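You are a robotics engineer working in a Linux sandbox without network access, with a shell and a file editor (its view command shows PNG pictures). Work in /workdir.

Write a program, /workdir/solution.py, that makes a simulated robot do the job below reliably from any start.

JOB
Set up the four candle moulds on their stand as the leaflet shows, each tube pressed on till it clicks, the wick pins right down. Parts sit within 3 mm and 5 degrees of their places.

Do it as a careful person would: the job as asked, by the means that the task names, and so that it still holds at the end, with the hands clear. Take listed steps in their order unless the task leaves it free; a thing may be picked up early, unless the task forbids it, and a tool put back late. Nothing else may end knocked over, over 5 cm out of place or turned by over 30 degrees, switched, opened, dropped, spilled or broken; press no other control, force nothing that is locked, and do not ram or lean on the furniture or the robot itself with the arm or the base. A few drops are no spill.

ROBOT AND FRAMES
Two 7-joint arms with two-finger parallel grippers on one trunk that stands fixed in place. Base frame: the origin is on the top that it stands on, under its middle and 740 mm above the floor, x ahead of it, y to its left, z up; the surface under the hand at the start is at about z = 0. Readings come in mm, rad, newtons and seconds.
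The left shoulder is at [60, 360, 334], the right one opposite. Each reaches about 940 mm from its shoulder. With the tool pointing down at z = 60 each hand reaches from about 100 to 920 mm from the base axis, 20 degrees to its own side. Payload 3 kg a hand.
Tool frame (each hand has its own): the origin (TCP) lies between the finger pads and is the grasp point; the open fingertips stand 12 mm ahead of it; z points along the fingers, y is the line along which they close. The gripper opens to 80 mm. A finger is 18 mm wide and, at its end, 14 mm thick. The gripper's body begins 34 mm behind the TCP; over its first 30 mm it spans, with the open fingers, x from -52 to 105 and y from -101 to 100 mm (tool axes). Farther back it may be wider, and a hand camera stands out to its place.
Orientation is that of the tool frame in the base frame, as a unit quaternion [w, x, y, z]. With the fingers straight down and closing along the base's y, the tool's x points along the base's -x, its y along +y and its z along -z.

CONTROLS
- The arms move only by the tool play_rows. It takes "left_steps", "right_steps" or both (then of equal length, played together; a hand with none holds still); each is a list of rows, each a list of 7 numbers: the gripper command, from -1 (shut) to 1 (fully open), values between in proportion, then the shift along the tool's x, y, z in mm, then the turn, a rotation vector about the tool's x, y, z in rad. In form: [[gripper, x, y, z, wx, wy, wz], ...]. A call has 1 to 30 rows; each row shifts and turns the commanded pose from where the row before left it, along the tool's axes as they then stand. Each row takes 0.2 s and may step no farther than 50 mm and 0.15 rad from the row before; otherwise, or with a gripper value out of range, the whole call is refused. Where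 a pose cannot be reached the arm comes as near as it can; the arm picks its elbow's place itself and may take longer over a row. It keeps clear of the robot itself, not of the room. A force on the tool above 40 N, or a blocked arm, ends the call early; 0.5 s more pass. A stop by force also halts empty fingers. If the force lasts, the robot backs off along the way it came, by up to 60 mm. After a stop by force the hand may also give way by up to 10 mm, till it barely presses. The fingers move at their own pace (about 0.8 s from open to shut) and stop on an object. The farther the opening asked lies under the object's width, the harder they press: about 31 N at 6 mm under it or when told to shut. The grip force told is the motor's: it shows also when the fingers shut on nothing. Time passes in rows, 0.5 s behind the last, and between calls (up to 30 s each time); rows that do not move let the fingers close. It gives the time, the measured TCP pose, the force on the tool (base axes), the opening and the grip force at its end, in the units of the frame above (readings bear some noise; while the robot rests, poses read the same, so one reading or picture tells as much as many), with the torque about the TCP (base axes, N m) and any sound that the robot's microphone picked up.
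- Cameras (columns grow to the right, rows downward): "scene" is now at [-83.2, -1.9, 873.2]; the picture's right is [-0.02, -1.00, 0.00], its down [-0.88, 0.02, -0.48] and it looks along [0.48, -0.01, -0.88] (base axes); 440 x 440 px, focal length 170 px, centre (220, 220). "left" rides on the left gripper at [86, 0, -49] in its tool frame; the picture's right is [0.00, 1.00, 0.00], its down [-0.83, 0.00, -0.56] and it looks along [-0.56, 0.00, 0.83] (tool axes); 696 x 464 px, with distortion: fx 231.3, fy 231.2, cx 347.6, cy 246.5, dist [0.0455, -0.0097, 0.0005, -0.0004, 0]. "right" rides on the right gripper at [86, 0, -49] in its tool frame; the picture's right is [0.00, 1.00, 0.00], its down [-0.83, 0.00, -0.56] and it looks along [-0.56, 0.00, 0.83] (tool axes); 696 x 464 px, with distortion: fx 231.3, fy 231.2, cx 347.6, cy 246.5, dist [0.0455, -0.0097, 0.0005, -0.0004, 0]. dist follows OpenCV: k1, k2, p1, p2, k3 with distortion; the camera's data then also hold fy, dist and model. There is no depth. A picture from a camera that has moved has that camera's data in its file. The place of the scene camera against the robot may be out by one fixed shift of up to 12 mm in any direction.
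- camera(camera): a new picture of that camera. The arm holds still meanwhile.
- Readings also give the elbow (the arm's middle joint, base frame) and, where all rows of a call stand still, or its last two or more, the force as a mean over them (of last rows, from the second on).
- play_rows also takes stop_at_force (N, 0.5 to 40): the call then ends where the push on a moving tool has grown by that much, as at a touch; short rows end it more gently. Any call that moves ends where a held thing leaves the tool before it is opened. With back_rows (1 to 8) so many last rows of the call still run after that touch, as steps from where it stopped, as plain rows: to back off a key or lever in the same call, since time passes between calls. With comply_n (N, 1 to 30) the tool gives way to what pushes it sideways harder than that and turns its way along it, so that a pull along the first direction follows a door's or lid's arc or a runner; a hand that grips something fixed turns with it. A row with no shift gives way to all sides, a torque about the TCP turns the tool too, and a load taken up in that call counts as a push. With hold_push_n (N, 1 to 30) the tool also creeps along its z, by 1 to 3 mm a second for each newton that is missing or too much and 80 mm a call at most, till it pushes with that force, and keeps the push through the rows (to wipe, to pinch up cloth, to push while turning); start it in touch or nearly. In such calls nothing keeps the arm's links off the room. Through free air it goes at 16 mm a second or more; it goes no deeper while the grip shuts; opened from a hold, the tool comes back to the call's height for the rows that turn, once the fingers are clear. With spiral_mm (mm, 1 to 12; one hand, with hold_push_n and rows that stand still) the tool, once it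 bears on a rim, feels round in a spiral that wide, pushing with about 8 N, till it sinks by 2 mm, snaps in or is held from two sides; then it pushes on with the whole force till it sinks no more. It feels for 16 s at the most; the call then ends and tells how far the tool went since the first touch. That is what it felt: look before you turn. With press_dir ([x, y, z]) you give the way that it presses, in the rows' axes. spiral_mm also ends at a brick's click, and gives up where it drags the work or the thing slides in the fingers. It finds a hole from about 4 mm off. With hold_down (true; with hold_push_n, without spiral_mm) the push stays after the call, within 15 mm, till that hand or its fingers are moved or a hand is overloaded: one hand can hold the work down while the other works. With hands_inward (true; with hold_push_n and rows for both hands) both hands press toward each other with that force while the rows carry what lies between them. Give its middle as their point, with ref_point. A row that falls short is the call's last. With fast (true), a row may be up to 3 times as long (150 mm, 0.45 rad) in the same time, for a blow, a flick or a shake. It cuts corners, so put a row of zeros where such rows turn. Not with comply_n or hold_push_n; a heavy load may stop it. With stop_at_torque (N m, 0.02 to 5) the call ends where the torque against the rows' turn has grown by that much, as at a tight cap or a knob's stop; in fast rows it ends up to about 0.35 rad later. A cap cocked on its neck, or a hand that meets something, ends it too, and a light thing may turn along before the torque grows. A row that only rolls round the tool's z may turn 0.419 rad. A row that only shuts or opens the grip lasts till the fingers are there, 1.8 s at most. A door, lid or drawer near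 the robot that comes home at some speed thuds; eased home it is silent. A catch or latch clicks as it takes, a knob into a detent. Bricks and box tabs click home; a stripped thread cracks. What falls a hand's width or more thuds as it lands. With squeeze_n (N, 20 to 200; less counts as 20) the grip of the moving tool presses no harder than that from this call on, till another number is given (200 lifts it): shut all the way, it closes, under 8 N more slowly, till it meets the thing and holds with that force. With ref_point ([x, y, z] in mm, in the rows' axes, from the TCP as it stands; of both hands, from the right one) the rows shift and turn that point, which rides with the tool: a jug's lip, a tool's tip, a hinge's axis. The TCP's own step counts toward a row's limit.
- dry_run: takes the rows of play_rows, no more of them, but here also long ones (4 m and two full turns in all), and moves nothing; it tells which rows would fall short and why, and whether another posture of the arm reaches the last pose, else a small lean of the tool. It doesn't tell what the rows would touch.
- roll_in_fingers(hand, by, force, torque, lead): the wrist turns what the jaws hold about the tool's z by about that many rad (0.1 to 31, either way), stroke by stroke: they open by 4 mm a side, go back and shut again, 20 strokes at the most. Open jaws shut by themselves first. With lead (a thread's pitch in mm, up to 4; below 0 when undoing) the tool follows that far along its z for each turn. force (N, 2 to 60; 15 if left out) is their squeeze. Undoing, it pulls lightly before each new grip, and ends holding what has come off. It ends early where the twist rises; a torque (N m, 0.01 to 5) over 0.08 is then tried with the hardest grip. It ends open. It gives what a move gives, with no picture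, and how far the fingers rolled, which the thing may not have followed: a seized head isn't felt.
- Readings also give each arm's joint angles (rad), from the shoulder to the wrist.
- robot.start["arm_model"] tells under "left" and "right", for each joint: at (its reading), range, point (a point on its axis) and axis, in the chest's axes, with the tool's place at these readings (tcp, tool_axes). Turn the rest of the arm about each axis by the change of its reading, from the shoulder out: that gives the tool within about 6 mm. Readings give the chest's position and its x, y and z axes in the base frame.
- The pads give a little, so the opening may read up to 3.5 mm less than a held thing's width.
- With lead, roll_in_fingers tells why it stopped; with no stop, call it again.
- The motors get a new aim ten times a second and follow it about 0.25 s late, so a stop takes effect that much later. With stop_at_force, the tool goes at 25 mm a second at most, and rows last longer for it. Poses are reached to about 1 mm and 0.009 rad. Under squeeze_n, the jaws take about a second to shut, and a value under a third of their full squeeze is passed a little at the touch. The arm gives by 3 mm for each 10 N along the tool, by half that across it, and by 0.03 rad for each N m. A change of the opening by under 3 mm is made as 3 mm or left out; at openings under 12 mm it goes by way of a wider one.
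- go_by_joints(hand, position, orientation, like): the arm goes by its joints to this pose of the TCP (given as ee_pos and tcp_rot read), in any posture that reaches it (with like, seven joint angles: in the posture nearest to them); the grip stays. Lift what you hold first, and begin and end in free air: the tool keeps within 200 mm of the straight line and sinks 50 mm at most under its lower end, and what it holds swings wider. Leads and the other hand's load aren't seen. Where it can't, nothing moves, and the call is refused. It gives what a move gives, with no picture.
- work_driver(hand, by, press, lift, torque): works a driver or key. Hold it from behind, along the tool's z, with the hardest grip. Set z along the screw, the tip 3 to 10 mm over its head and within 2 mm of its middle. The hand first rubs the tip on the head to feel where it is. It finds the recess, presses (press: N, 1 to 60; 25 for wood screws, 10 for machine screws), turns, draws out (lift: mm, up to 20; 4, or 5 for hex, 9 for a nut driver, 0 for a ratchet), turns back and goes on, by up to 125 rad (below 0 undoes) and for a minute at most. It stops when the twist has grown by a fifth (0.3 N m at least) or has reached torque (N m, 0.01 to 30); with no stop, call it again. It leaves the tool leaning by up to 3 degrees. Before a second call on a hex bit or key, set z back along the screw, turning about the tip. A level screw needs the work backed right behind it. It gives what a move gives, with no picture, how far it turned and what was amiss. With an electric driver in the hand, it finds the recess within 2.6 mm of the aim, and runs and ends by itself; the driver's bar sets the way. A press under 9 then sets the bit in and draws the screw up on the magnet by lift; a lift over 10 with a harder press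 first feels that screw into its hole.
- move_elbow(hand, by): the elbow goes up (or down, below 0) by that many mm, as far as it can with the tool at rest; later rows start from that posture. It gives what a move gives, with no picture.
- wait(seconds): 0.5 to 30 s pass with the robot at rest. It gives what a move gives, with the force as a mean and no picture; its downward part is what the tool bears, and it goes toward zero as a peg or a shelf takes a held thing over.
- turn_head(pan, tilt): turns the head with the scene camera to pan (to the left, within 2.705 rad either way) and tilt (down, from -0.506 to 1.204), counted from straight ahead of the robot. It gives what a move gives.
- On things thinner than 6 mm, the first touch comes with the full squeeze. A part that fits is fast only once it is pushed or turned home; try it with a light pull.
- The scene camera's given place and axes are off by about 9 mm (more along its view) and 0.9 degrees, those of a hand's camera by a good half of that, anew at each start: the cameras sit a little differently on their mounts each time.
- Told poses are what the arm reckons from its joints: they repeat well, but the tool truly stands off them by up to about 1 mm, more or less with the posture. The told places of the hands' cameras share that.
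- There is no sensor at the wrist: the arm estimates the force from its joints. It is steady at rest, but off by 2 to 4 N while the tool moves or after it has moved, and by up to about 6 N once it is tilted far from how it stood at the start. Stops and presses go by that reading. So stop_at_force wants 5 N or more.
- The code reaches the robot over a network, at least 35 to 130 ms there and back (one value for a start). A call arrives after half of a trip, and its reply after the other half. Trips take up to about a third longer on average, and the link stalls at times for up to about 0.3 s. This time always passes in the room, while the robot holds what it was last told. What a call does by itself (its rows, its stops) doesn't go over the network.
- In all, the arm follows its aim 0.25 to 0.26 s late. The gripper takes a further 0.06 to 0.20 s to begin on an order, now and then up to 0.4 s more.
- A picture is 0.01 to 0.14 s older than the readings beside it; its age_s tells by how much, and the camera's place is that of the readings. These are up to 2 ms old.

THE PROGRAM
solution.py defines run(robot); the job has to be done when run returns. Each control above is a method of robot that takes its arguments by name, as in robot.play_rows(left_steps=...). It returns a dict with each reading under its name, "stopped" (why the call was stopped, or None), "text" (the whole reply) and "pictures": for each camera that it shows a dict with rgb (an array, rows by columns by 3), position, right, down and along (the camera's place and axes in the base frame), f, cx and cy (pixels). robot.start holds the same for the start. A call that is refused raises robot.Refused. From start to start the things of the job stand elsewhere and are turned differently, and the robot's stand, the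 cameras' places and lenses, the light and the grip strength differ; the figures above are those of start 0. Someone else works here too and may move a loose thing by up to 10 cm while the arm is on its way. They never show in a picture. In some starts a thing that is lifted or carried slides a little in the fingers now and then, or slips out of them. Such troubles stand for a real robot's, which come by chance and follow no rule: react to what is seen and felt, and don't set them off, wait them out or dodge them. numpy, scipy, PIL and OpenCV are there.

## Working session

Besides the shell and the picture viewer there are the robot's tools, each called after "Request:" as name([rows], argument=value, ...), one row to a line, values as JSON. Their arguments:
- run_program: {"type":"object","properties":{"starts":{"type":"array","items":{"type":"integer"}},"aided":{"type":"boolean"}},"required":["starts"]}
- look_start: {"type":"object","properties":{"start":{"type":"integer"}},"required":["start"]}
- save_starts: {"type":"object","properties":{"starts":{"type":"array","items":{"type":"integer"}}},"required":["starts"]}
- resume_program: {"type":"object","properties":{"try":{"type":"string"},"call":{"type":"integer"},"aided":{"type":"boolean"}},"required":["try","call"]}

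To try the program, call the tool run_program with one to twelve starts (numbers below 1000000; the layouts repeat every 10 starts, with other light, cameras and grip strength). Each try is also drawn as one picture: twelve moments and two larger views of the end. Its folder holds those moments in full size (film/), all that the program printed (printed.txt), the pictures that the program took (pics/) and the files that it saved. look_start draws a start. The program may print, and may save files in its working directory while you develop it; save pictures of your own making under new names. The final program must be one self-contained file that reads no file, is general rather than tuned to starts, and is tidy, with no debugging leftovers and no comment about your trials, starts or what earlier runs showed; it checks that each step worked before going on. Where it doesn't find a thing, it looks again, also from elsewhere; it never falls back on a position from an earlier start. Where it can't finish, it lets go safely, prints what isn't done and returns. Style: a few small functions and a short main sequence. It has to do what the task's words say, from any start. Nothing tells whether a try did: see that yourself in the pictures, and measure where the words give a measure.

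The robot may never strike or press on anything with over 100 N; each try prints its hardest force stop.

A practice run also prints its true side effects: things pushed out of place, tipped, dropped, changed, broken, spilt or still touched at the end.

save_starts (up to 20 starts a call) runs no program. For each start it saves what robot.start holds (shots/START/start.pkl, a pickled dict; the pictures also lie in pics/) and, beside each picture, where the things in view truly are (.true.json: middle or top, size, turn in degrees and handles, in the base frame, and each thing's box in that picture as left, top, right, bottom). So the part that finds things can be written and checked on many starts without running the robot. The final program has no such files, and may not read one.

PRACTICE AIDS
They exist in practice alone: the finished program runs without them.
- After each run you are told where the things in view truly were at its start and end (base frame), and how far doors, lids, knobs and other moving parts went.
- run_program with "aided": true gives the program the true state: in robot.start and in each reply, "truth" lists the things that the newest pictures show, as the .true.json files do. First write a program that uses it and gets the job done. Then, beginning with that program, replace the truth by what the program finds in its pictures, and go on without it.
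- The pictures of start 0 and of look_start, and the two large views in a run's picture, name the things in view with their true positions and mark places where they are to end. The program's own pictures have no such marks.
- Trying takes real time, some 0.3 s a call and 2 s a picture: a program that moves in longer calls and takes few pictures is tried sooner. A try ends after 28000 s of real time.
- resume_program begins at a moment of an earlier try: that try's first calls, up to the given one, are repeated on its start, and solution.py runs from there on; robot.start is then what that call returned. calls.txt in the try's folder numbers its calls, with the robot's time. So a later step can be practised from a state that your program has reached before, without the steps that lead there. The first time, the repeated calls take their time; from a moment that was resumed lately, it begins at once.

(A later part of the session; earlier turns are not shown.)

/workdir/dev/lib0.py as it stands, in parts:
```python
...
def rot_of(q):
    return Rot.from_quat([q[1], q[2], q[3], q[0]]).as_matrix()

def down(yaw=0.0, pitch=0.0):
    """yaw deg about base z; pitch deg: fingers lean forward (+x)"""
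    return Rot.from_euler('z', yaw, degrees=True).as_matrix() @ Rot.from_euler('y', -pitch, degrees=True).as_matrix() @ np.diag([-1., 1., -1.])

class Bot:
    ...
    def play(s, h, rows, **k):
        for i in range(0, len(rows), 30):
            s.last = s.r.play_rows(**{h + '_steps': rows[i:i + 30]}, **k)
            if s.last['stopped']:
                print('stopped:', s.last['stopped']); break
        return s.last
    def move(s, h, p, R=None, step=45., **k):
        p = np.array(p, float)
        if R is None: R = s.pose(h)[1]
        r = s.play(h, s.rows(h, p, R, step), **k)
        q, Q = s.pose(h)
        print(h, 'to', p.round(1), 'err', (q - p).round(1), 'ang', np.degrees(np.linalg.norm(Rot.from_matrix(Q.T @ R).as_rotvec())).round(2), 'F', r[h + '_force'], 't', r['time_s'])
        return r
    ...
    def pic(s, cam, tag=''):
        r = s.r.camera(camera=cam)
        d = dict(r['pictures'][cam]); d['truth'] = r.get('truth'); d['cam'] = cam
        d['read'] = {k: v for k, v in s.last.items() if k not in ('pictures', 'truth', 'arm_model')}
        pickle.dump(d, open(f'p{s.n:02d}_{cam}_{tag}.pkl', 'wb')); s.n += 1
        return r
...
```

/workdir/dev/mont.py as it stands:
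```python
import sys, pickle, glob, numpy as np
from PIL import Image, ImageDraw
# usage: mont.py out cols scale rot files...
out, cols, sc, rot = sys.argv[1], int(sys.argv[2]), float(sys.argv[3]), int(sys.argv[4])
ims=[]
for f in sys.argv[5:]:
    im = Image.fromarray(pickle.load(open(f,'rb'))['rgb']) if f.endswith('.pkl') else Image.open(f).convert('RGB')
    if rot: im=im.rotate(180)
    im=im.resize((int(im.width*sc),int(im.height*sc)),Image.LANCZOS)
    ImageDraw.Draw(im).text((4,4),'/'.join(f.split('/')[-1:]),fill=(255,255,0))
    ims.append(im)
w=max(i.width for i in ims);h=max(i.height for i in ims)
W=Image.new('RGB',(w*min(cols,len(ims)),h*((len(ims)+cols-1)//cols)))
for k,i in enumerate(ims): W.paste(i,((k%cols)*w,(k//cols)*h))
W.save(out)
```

View /workdir/v/a.png

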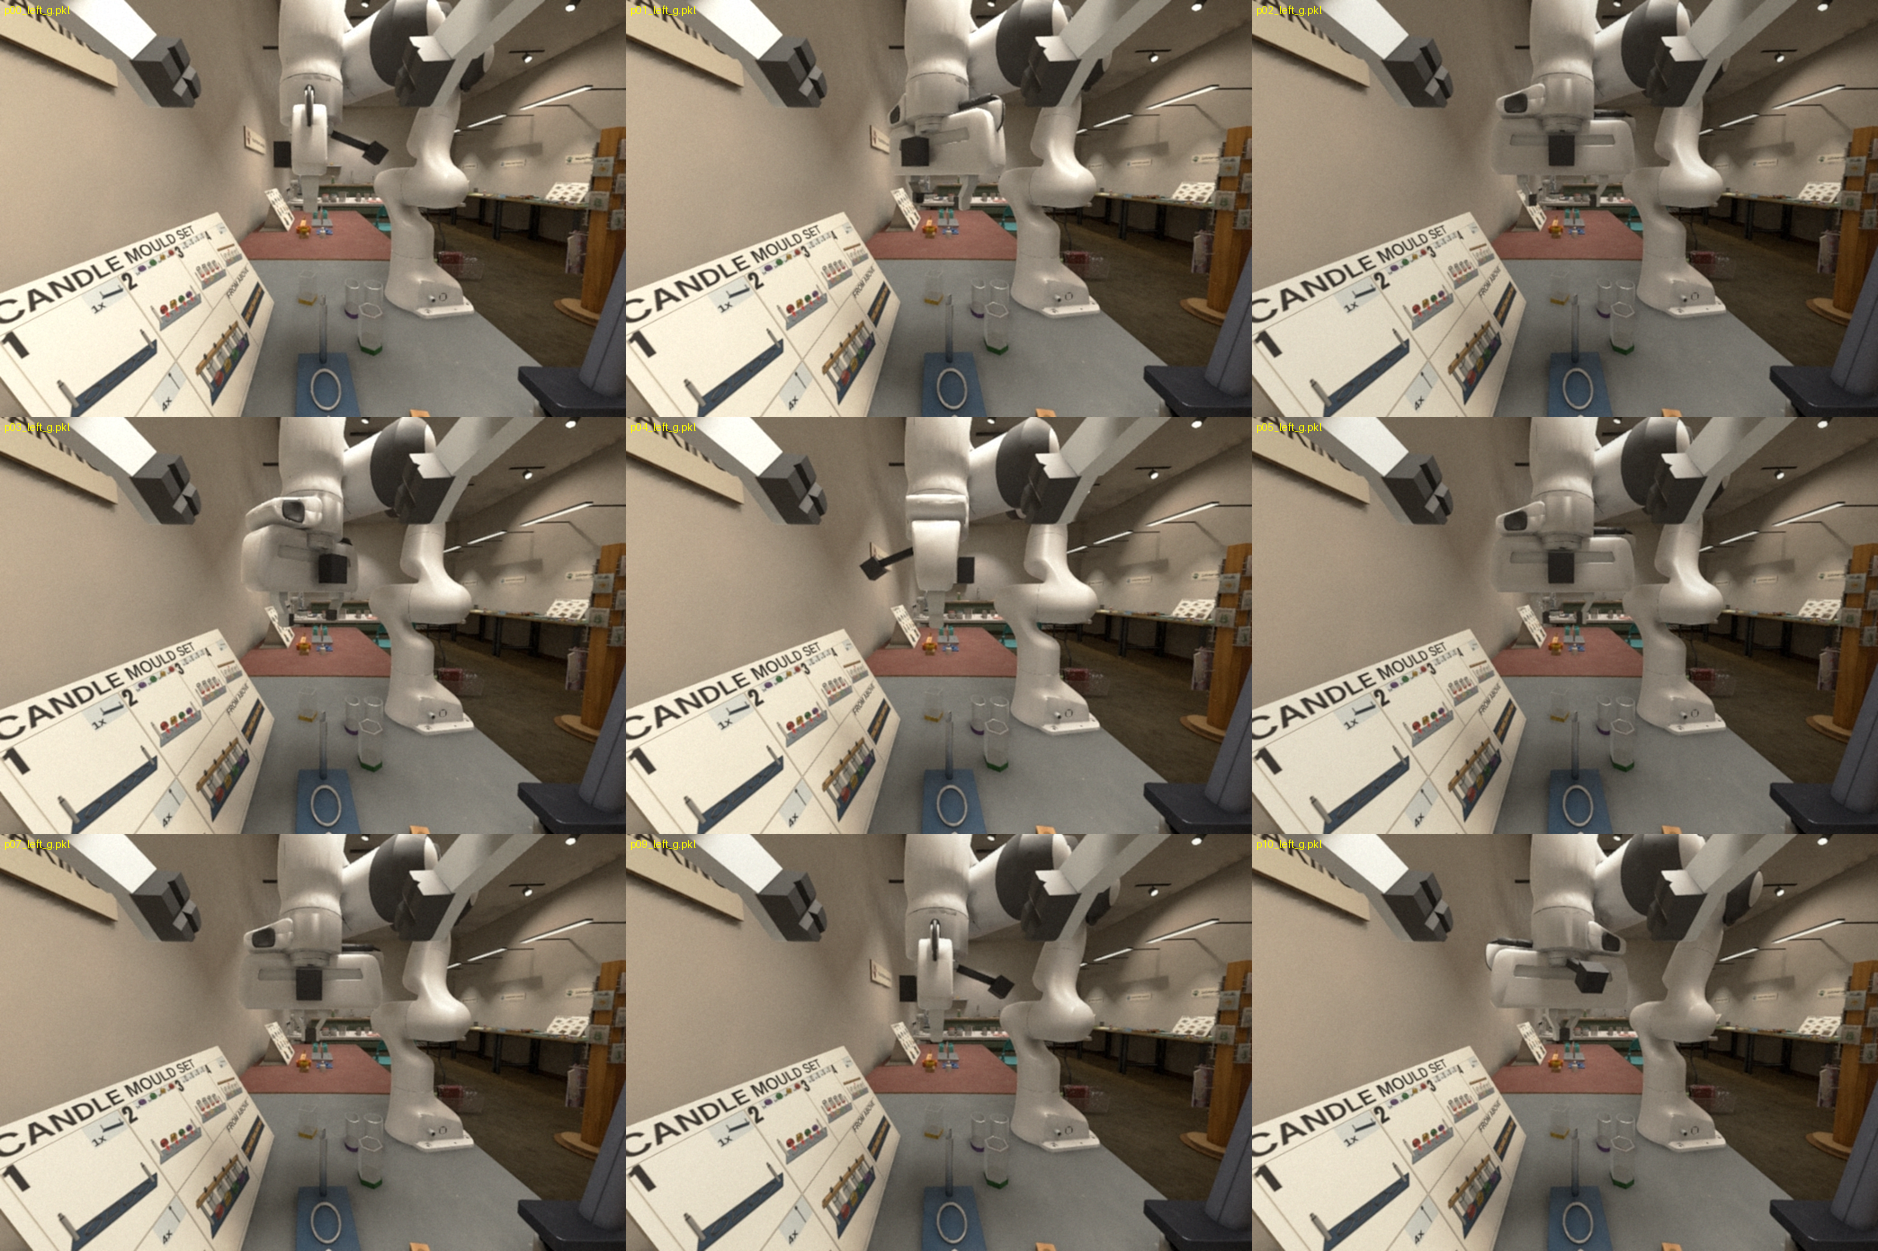

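```bash
cd /workdir; cat > dev/ba.py <<'EOF'
import pickle,glob,numpy as np,sys,cv2,itertools
sys.path.insert(0,'dev')
from lib0 import *
from scipy.optimize import least_squares
np.set_printoptions(precision=3,suppress=True,linewidth=150)
def load(f): return pickle.load(open(f,'rb'))
def cam(d):
    C=np.stack([d['right'],d['down'],d['along']],1); U,_,V=np.linalg.svd(C); return np.array(d['position'],float),U@V
def norm(d,uv,k=(0,0,0,0)):
    K=np.array([[d['f']+k[0],0,d['cx']+k[1]],[0,d['fy']+k[0],d['cy']+k[2]],[0,0,1]])
    dist=np.array(d['dist'],float); dist[0]+=k[3]
    return cv2.undistortPointsIter(uv.reshape(-1,1,2).astype(float),K,dist,None,None,(3,20,1e-9)).reshape(-1,2)
if __name__=='__main__':
  for h,files in (('right',sorted(glob.glob('runs/003_start0/p*right*.pkl'))),('left',sorted(glob.glob('runs/003_start0/p*left*.pkl')))):
    D=[load(f) for f in files]
    sift=cv2.SIFT_create(contrastThreshold=0.02,enable_precise_upscale=True)
    F=[sift.detectAndCompute(cv2.cvtColor(d['rgb'],cv2.COLOR_RGB2GRAY),None) for d in D]
    M=[]
    for i,j in itertools.combinations(range(len(D)),2):
        m=cv2.BFMatcher().knnMatch(F[i][1],F[j][1],k=2)
        g=[a for a,b in m if a.distance<0.7*b.distance]
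        if len(g)<10: continue
        a=np.array([F[i][0][x.queryIdx].pt for x in g]);b=np.array([F[j][0][x.trainIdx].pt for x in g])
        ok=np.linalg.norm(a-b,axis=1)>5
        if ok.sum()>8: M.append((i,j,a[ok],b[ok]))
    MR=np.array([[0,-.8269,-.5624],[1,0,0],[0,-.5624,.8269]]);MP=np.array([86,0,-48.8])
    def res(x,mode,intr):
        P=[]
        for d in D:
            p,C=cam(d)
            if mode>=1:
                R=rot_of(d['read'][h+'_tcp_rot']) if mode==2 else C@MR.T
                p=np.array(d['read'][h+'_ee_pos'])+R@MP; C=R@MR
            P.append((p+C@x[:3],C@Rot.from_rotvec(x[3:6]).as_matrix()))
        out=[]
        k=x[6:10] if intr else (0,0,0,0)
        for i,j,a,b in M:
            A=np.c_[norm(D[i],a,k),np.ones(len(a))];B=np.c_[norm(D[j],b,k),np.ones(len(a))]
            t=P[j][0]-P[i][0];tx=np.array([[0,-t[2],t[1]],[t[2],0,-t[0]],[-t[1],t[0],0]])
            E=P[i][1].T@tx@P[j][1]
            EB=B@E.T;EA=A@E
            out.append(231*np.sum(A*EB,1)/np.sqrt((EB[:,:2]**2).sum(1)+(EA[:,:2]**2).sum(1)))
        return np.concatenate(out)
    for intr in (0,1):
      for mode in (0,1,2):
        r=least_squares(res,np.zeros(10 if intr else 6),args=(mode,intr),loss='cauchy',f_scale=0.3,x_scale=([1,1,1,.005,.005,.005]+[1,1,1,.01]*intr))
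        print(h,'intr',intr,'mode',mode,r.x[:3],np.degrees(r.x[3:6]),r.x[6:],'cost',r.cost.round(1),'med',np.median(abs(r.fun)).round(3),len(r.fun))
EOF
python3 dev/ba.py
```

```text
right intr 0 mode 0 [-19.039   0.854  -3.834] [-0.797  0.121 -0.056] [] cost 2113.9 med 0.226 15277
right intr 0 mode 1 [-9.13   1.61  -4.444] [-0.657  0.113  0.031] [] cost 2153.6 med 0.271 15277
right intr 0 mode 2 [-1.932  1.14  -2.99 ] [-0.763  0.082 -0.09 ] [] cost 2191.2 med 0.31 15277
right intr 1 mode 0 [-27.77   -1.039  -4.982] [-0.737  0.095 -0.059] [ 1.346 -0.689 -0.572 -0.   ] cost 2098.9 med 0.214 15277
right intr 1 mode 1 [-10.182   1.89   -5.589] [-0.674  0.086  0.032] [ 0.962 -0.666  0.441 -0.001] cost 2140.7 med 0.263 15277
right intr 1 mode 2 [ 5.113  2.696 -3.738] [-0.826  0.108 -0.092] [0.209 0.376 0.86  0.001] cost 2182.4 med 0.304 15277
left intr 0 mode 0 [-18.673  -1.281  14.421] [-0.368 -0.107  0.42 ] [] cost 317.5 med 13.008 1118
left intr 0 mode 1 [-7.911 -2.559 13.774] [-0.445  0.104  0.264] [] cost 316.2 med 12.962 1118
left intr 0 mode 2 [-4.687 -3.87  14.011] [-0.311 -0.19   0.243] [] cost 317.5 med 12.9 1118
left intr 1 mode 0 [55.421 -5.354  8.041] [-0.197  0.053  0.497] [ 7.284  4.48  -3.751  0.   ] cost 316.4 med 12.532 1118
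left intr 1 mode 1 [36.935 -4.601 10.362] [-0.315  0.169  0.356] [ 3.973  1.345 -2.503  0.   ] cost 315.6 med 12.47 1118
left intr 1 mode 2 [-12.305  -7.27    3.815] [-0.849 -0.431  0.168] [10.839  5.304  0.01   0.007] cost 315.9 med 12.139 1118
```

```bash
cd /workdir; cat dev/lib0.py > solution.py; cat >> solution.py <<'EOF'

def run(robot):
    b = Bot(robot)
    def view(h, p, yaw, pitch=0, tag='s', roll=0):
        R = down(yaw, pitch) @ Rot.from_euler('x', roll, degrees=True).as_matrix()
        b.move(h, p, R); b.last = robot.wait(seconds=0.5); b.pic(h, tag)
    b.move('left', [420, 430, 360], down())
    b.move('right', [380, -50, 337], down())
    view('right', [340, 34, 240], 0, -20)
    view('right', [320, 34, 190], 0, 0)
    view('right', [322, 34, 200], -45, -10)
    view('right', [322, 34, 200], 45, -10)
    view('right', [322, 34, 230], 90, -20)
    view('right', [322, 34, 190], 90, 0)
    view('right', [322, 34, 100], 90, 0)
    view('right', [322, 34, 45], 90, 0)
    view('right', [322, 90, 45], 90, 0)
    b.move('right', [322, 90, 200])
    view('right', [322, 194, 170], 90, 0, 'post')
    view('right', [322, 34, 200], 135, -10)
    view('right', [322, 34, 200], 180, -10)
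    view('right', [322, 34, 200], 180, 0, roll=20)
    view('right', [322, 34, 200], 90, 0, roll=-15)
    view('right', [203, 60, 200], 90, 0, 'bar')
    view('right', [203, 129, 60], 90, 0, 'bar')
    view('right', [190, 20, 40], 90, 0, 'bar')
    b.move('right', [190, 20, 200])
    view('right', [297, 291, 200], 90, 0, 'feet')
    view('right', [345, 330, 60], 90, 0, 'feet')
    b.move('right', [345, 330, 220])
    b.move('right', [350, 0, 250])
    view('right', [365, -338, 200], 90, 0, 'tube')
    view('right', [365, -338, 110], 30, 0, 'tube')
    view('right', [365, -338, 110], -30, 0, 'tube')
    b.move('right', [420, -430, 360], down())
    view('left', [340, 34, 240], 0, -20)
    view('left', [320, 34, 190], 0, 0)
    view('left', [322, 34, 200], 45, -10)
    view('left', [322, 34, 200], -45, -10)
    view('left', [322, 34, 230], -90, -20)
    view('left', [322, 34, 190], -90, 0)
    view('left', [322, 34, 100], -90, 0)
    view('left', [322, 34, 45], -90, 0)
    view('left', [322, -22, 45], -90, 0)
    b.move('left', [322, -22, 200])
    view('left', [322, 34, 200], -135, -10)
    view('left', [322, 34, 200], -180, -10)
    view('left', [322, 34, 200], -180, 0, roll=-20)
    view('left', [322, 34, 200], -90, 0, roll=15)
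    view('left', [220, -220, 200], -90, 0, 'tube')
    view('left', [220, -250, 110], -90, 0, 'tube')
    view('left', [227, -177, 110], -140, 0, 'tube')
    b.move('left', [227, -177, 220])
    b.move('left', [350, 100, 250], down(-45))
    view('left', [420, 330, 200], -45, -15, 'feet')
    view('left', [380, 350, 50], 0, 0, 'feet')
    view('left', [380, 350, 200], 0, 0, 'feet')
    view('left', [531, 313, 175], -32, 0, 'pins')
    view('left', [531, 313, 200], -90, 0, 'pins')
    view('left', [531, 313, 260], 0, 0, 'pins')
    view('left', [480, 450, 360], 45, 20, 'wall')
    # dead band
    h='left'
    for k in range(3):
        for d in ([4,0,0,0,0,0],[-4,0,0,0,0,0],[0,0,-4,0,0,0],[0.3,0,4,0,0,0],[0,0,-4,0,0,0],[0.3,0,4,0,0,0.003]):
            r=b.play(h,[[1]+d]); print(d,r[h+'_ee_pos'],r[h+'_tcp_rot'])
EOF
```

```text
(no output)
```

Request:
run_program(starts=[0], aided=true)

```text
start 0: the program ran to its end; ended at 162 s after 163 calls; force stops 0; side effects: none; picture: runs/005_start0/film.png
truly, at the start (base frame, mm): candle mould stand middle [322.0, 34.0, 70.0], turned -88.0 degrees; round foot middle [466.0, 178.0, 13.0], turned -63.0 degrees; square foot middle [297.0, 291.0, 13.0], turned -84.0 degrees; hexagonal foot middle [345.0, 366.0, 13.0], turned -77.0 degrees; oval foot middle [412.0, 369.0, 13.0], turned -86.0 degrees; wick bar middle [203.0, 129.0, 7.0], turned -95.0 degrees; wick pin middle [564.0, 365.0, 77.0], turned -122.0 degrees; wick pin middle [543.0, 331.0, 77.0], turned -122.0 degrees; wick pin middle [522.0, 296.0, 77.0], turned -122.0 degrees; wick pin middle [501.0, 262.0, 77.0], turned -122.0 degrees; round tube middle [192.0, -282.0, 40.0], turned -105.0 degrees; square tube middle [365.0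, -338.0, 40.0], turned -111.0 degrees; hexagonal tube middle [227.0, -177.0, 40.0], turned -87.0 degrees; oval tube middle [246.0, -287.0, 40.0], turned -84.0 degrees; leaflet middle [552.0, -106.0, 133.0], turned -89.0 degrees; pin block middle [531.0, 313.0, 25.0], turned -122.0 degrees
truly, at the end (base frame, mm): candle mould stand middle [322.0, 34.0, 70.0], turned -88.0 degrees; round foot middle [466.0, 178.0, 13.0], turned -63.0 degrees; square foot middle [297.0, 291.0, 13.0], turned -84.0 degrees; hexagonal foot middle [319.0, 432.0, 13.0], turned -78.0 degrees; oval foot middle [412.0, 369.0, 13.0], turned -86.0 degrees; wick bar middle [203.0, 129.0, 7.0], turned -95.0 degrees; wick pin middle [564.0, 365.0, 77.0], turned -122.0 degrees; wick pin middle [543.0, 331.0, 77.0], turned -122.0 degrees; round tube middle [192.0, -282.0, 40.0], turned -105.0 degrees; square tube middle [365.0, -338.0, 40.0], turned -111.0 degrees; hexagonal tube middle [227.0, -177.0, 40.0], turned -87.0 degrees; oval tube middle [246.0, -287.0, 40.0], turned -84.0 degrees; pin block middle [531.0, 313.0, 25.0], turned -122.0 degrees; hexagonal candle middle [660.0, -430.0, 41.0], turned -90.0 degrees; square candle middle [660.0, -510.0, 41.0], turned -70.0 degrees; leaflet middle [552.0, -106.0, 133.0], turned -89.0 degrees
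-0.2] ang 0.27 F [-0.5, 2.7, -0.7] t 105.3
left to [322.  34. 200.] err [ 0.2 -0.7 -0.4] ang 0.38 F [-1.0, 0.7, 0.5] t 107.6
left to [322.  34. 200.] err [ 0.  -0.1 -0.1] ang 0.56 F [-0.6, 1.3, -3.1] t 111.8
left to [ 220. -220.  200.] err [-0.3 -0.1 -0.1] ang 0.41 F [0.1, -0.1, -0.7] t 114.9
left to [ 220. -250.  110.] err [ 0.4 -0.8  0.4] ang 0.11 F [-1.2, 0.9, -2.4] t 117.2
left to [ 227. -177.  110.] err [-0.1  0.1  0.6] ang 0.16 F [-0.1, 0.1, -2.0] t 120.4
left to [ 227. -177.  220.] err [-0.6  0.2 -0.2] ang 0.0 F [-2.0, 0.8, 0.2] t 122.8
left to [350. 100. 250.] err [ 1.7  0.1 -0.2] ang 0.16 F [-1.3, 1.4, -0.7] t 125.8
left to [420. 330. 200.] err [-0.3 -0.2  0.7] ang 0.24 F [-1.9, -0.4, -0.5] t 127.5
left to [380. 350.  50.] err [-0.4 -0.7  0.3] ang 0.26 F [-0.1, 0.0, -1.2] t 130.6
left to [380. 350. 200.] err [ 0.5  0.7 -0.1] ang 0.23 F [-2.1, 0.6, -0.9] t 133.1
left to [531. 313. 175.] err [0.  0.  0.1] ang 0.33 F [0.2, 1.8, -0.7] t 135.9
left to [531. 313. 200.] err [0.3 0.  0.8] ang 0.3 F [-2.3, 1.0, -1.8] t 139.3
left to [531. 313. 260.] err [-0.2 -0.6  0.8] ang 0.23 F [0.6, 1.9, -1.5] t 143.4
left to [480. 450. 360.] err [-0.3  0.1 -0.4] ang 0.41 F [-1.2, -2.7, -1.1] t 146.6
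[4, 0, 0, 0, 0, 0] [477.2, 447.7, 358.3] [0.16, -0.379, 0.909, 0.067]
[-4, 0, 0, 0, 0, 0] [480.3, 450.6, 360.0] [0.16, -0.379, 0.909, 0.067]
[0, 0, -4, 0, 0, 0] [479.2, 449.7, 363.5] [0.16, -0.379, 0.909, 0.067]
[0.3, 0, 4, 0, 0, 0] [479.1, 449.8, 359.7] [0.16, -0.379, 0.909, 0.067]
[0, 0, -4, 0, 0, 0] [479.1, 448.6, 363.3] [0.16, -0.379, 0.909, 0.067]
[0.3, 0, 4, 0, 0, 0.003] [479.3, 450.0, 359.5] [0.16, -0.379, 0.909, 0.067]
[4, 0, 0, 0, 0, 0] [477.2, 446.9, 358.6] [0.16, -0.379, 0.909, 0.067]
[-4, 0, 0, 0, 0, 0] [479.2, 450.1, 359.5] [0.16, -0.379, 0.909, 0.067]
[0, 0, -4, 0, 0, 0] [479.2, 448.6, 362.7] [0.16, -0.379, 0.909, 0.067]
[0.3, 0, 4, 0, 0, 0] [479.1, 449.7, 359.7] [0.16, -0.379, 0.909, 0.067]
[0, 0, -4, 0, 0, 0] [478.2, 448.5, 363.0] [0.16, -0.379, 0.909, 0.067]
[0.3, 0, 4, 0, 0, 0.003] [479.0, 449.0, 359.0] [0.16, -0.375, 0.911, 0.066]
[4, 0, 0, 0, 0, 0] [476.1, 446.9, 357.3] [0.16, -0.375, 0.911, 0.066]
[-4, 0, 0, 0, 0, 0] [479.0, 449.0, 359.4] [0.16, -0.375, 0.911, 0.066]
[0, 0, -4, 0, 0, 0] [478.2, 448.3, 362.8] [0.16, -0.375, 0.911, 0.066]
[0.3, 0, 4, 0, 0, 0] [479.2, 448.9, 359.0] [0.16, -0.375, 0.911, 0.066]
[0, 0, -4, 0, 0, 0] [477.8, 448.3, 363.1] [0.16, -0.375, 0.911, 0.066]
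[0.3, 0, 4, 0, 0, 0.003] [478.6, 449.1, 359.0] [0.16, -0.375, 0.911, 0.066]
```

```bash
cd /workdir; R=runs/005_start0; ls $R/*.pkl | xargs -n1 basename | tr '\n' ' '; awk '{print}' $R/printed.txt | awk -F'ang' '$2+0>1' ; python3 dev/mont.py v/a.png 2 1.3 1 $R/p07* $R/p08* $R/p09* $R/p16*;  python3 dev/mont.py v/b.png 2 1.3 1 $R/p18* $R/p20* $R/p36* $R/p37*; python3 dev/mont.py v/c.png 2 1.3 1 $R/p39* $R/p41* $R/p42* $R/p44*
```

```text
p00_right_s.pkl p01_right_s.pkl p02_right_s.pkl p03_right_s.pkl p04_right_s.pkl p05_right_s.pkl p06_right_s.pkl p07_right_s.pkl p08_right_s.pkl p09_right_post.pkl p10_right_s.pkl p11_right_s.pkl p12_right_s.pkl p13_right_s.pkl p14_right_bar.pkl p15_right_bar.pkl p16_right_bar.pkl p17_right_feet.pkl p18_right_feet.pkl p19_right_tube.pkl p20_right_tube.pkl p21_right_tube.pkl p22_left_s.pkl p23_left_s.pkl p24_left_s.pkl p25_left_s.pkl p26_left_s.pkl p27_left_s.pkl p28_left_s.pkl p29_left_s.pkl p30_left_s.pkl p31_left_s.pkl p32_left_s.pkl p33_left_s.pkl p34_left_s.pkl p35_left_tube.pkl p36_left_tube.pkl p37_left_tube.pkl p38_left_feet.pkl p39_left_feet.pkl p40_left_feet.pkl p41_left_pins.pkl p42_left_pins.pkl p43_left_pins.pkl p44_left_wall.pkl 
```

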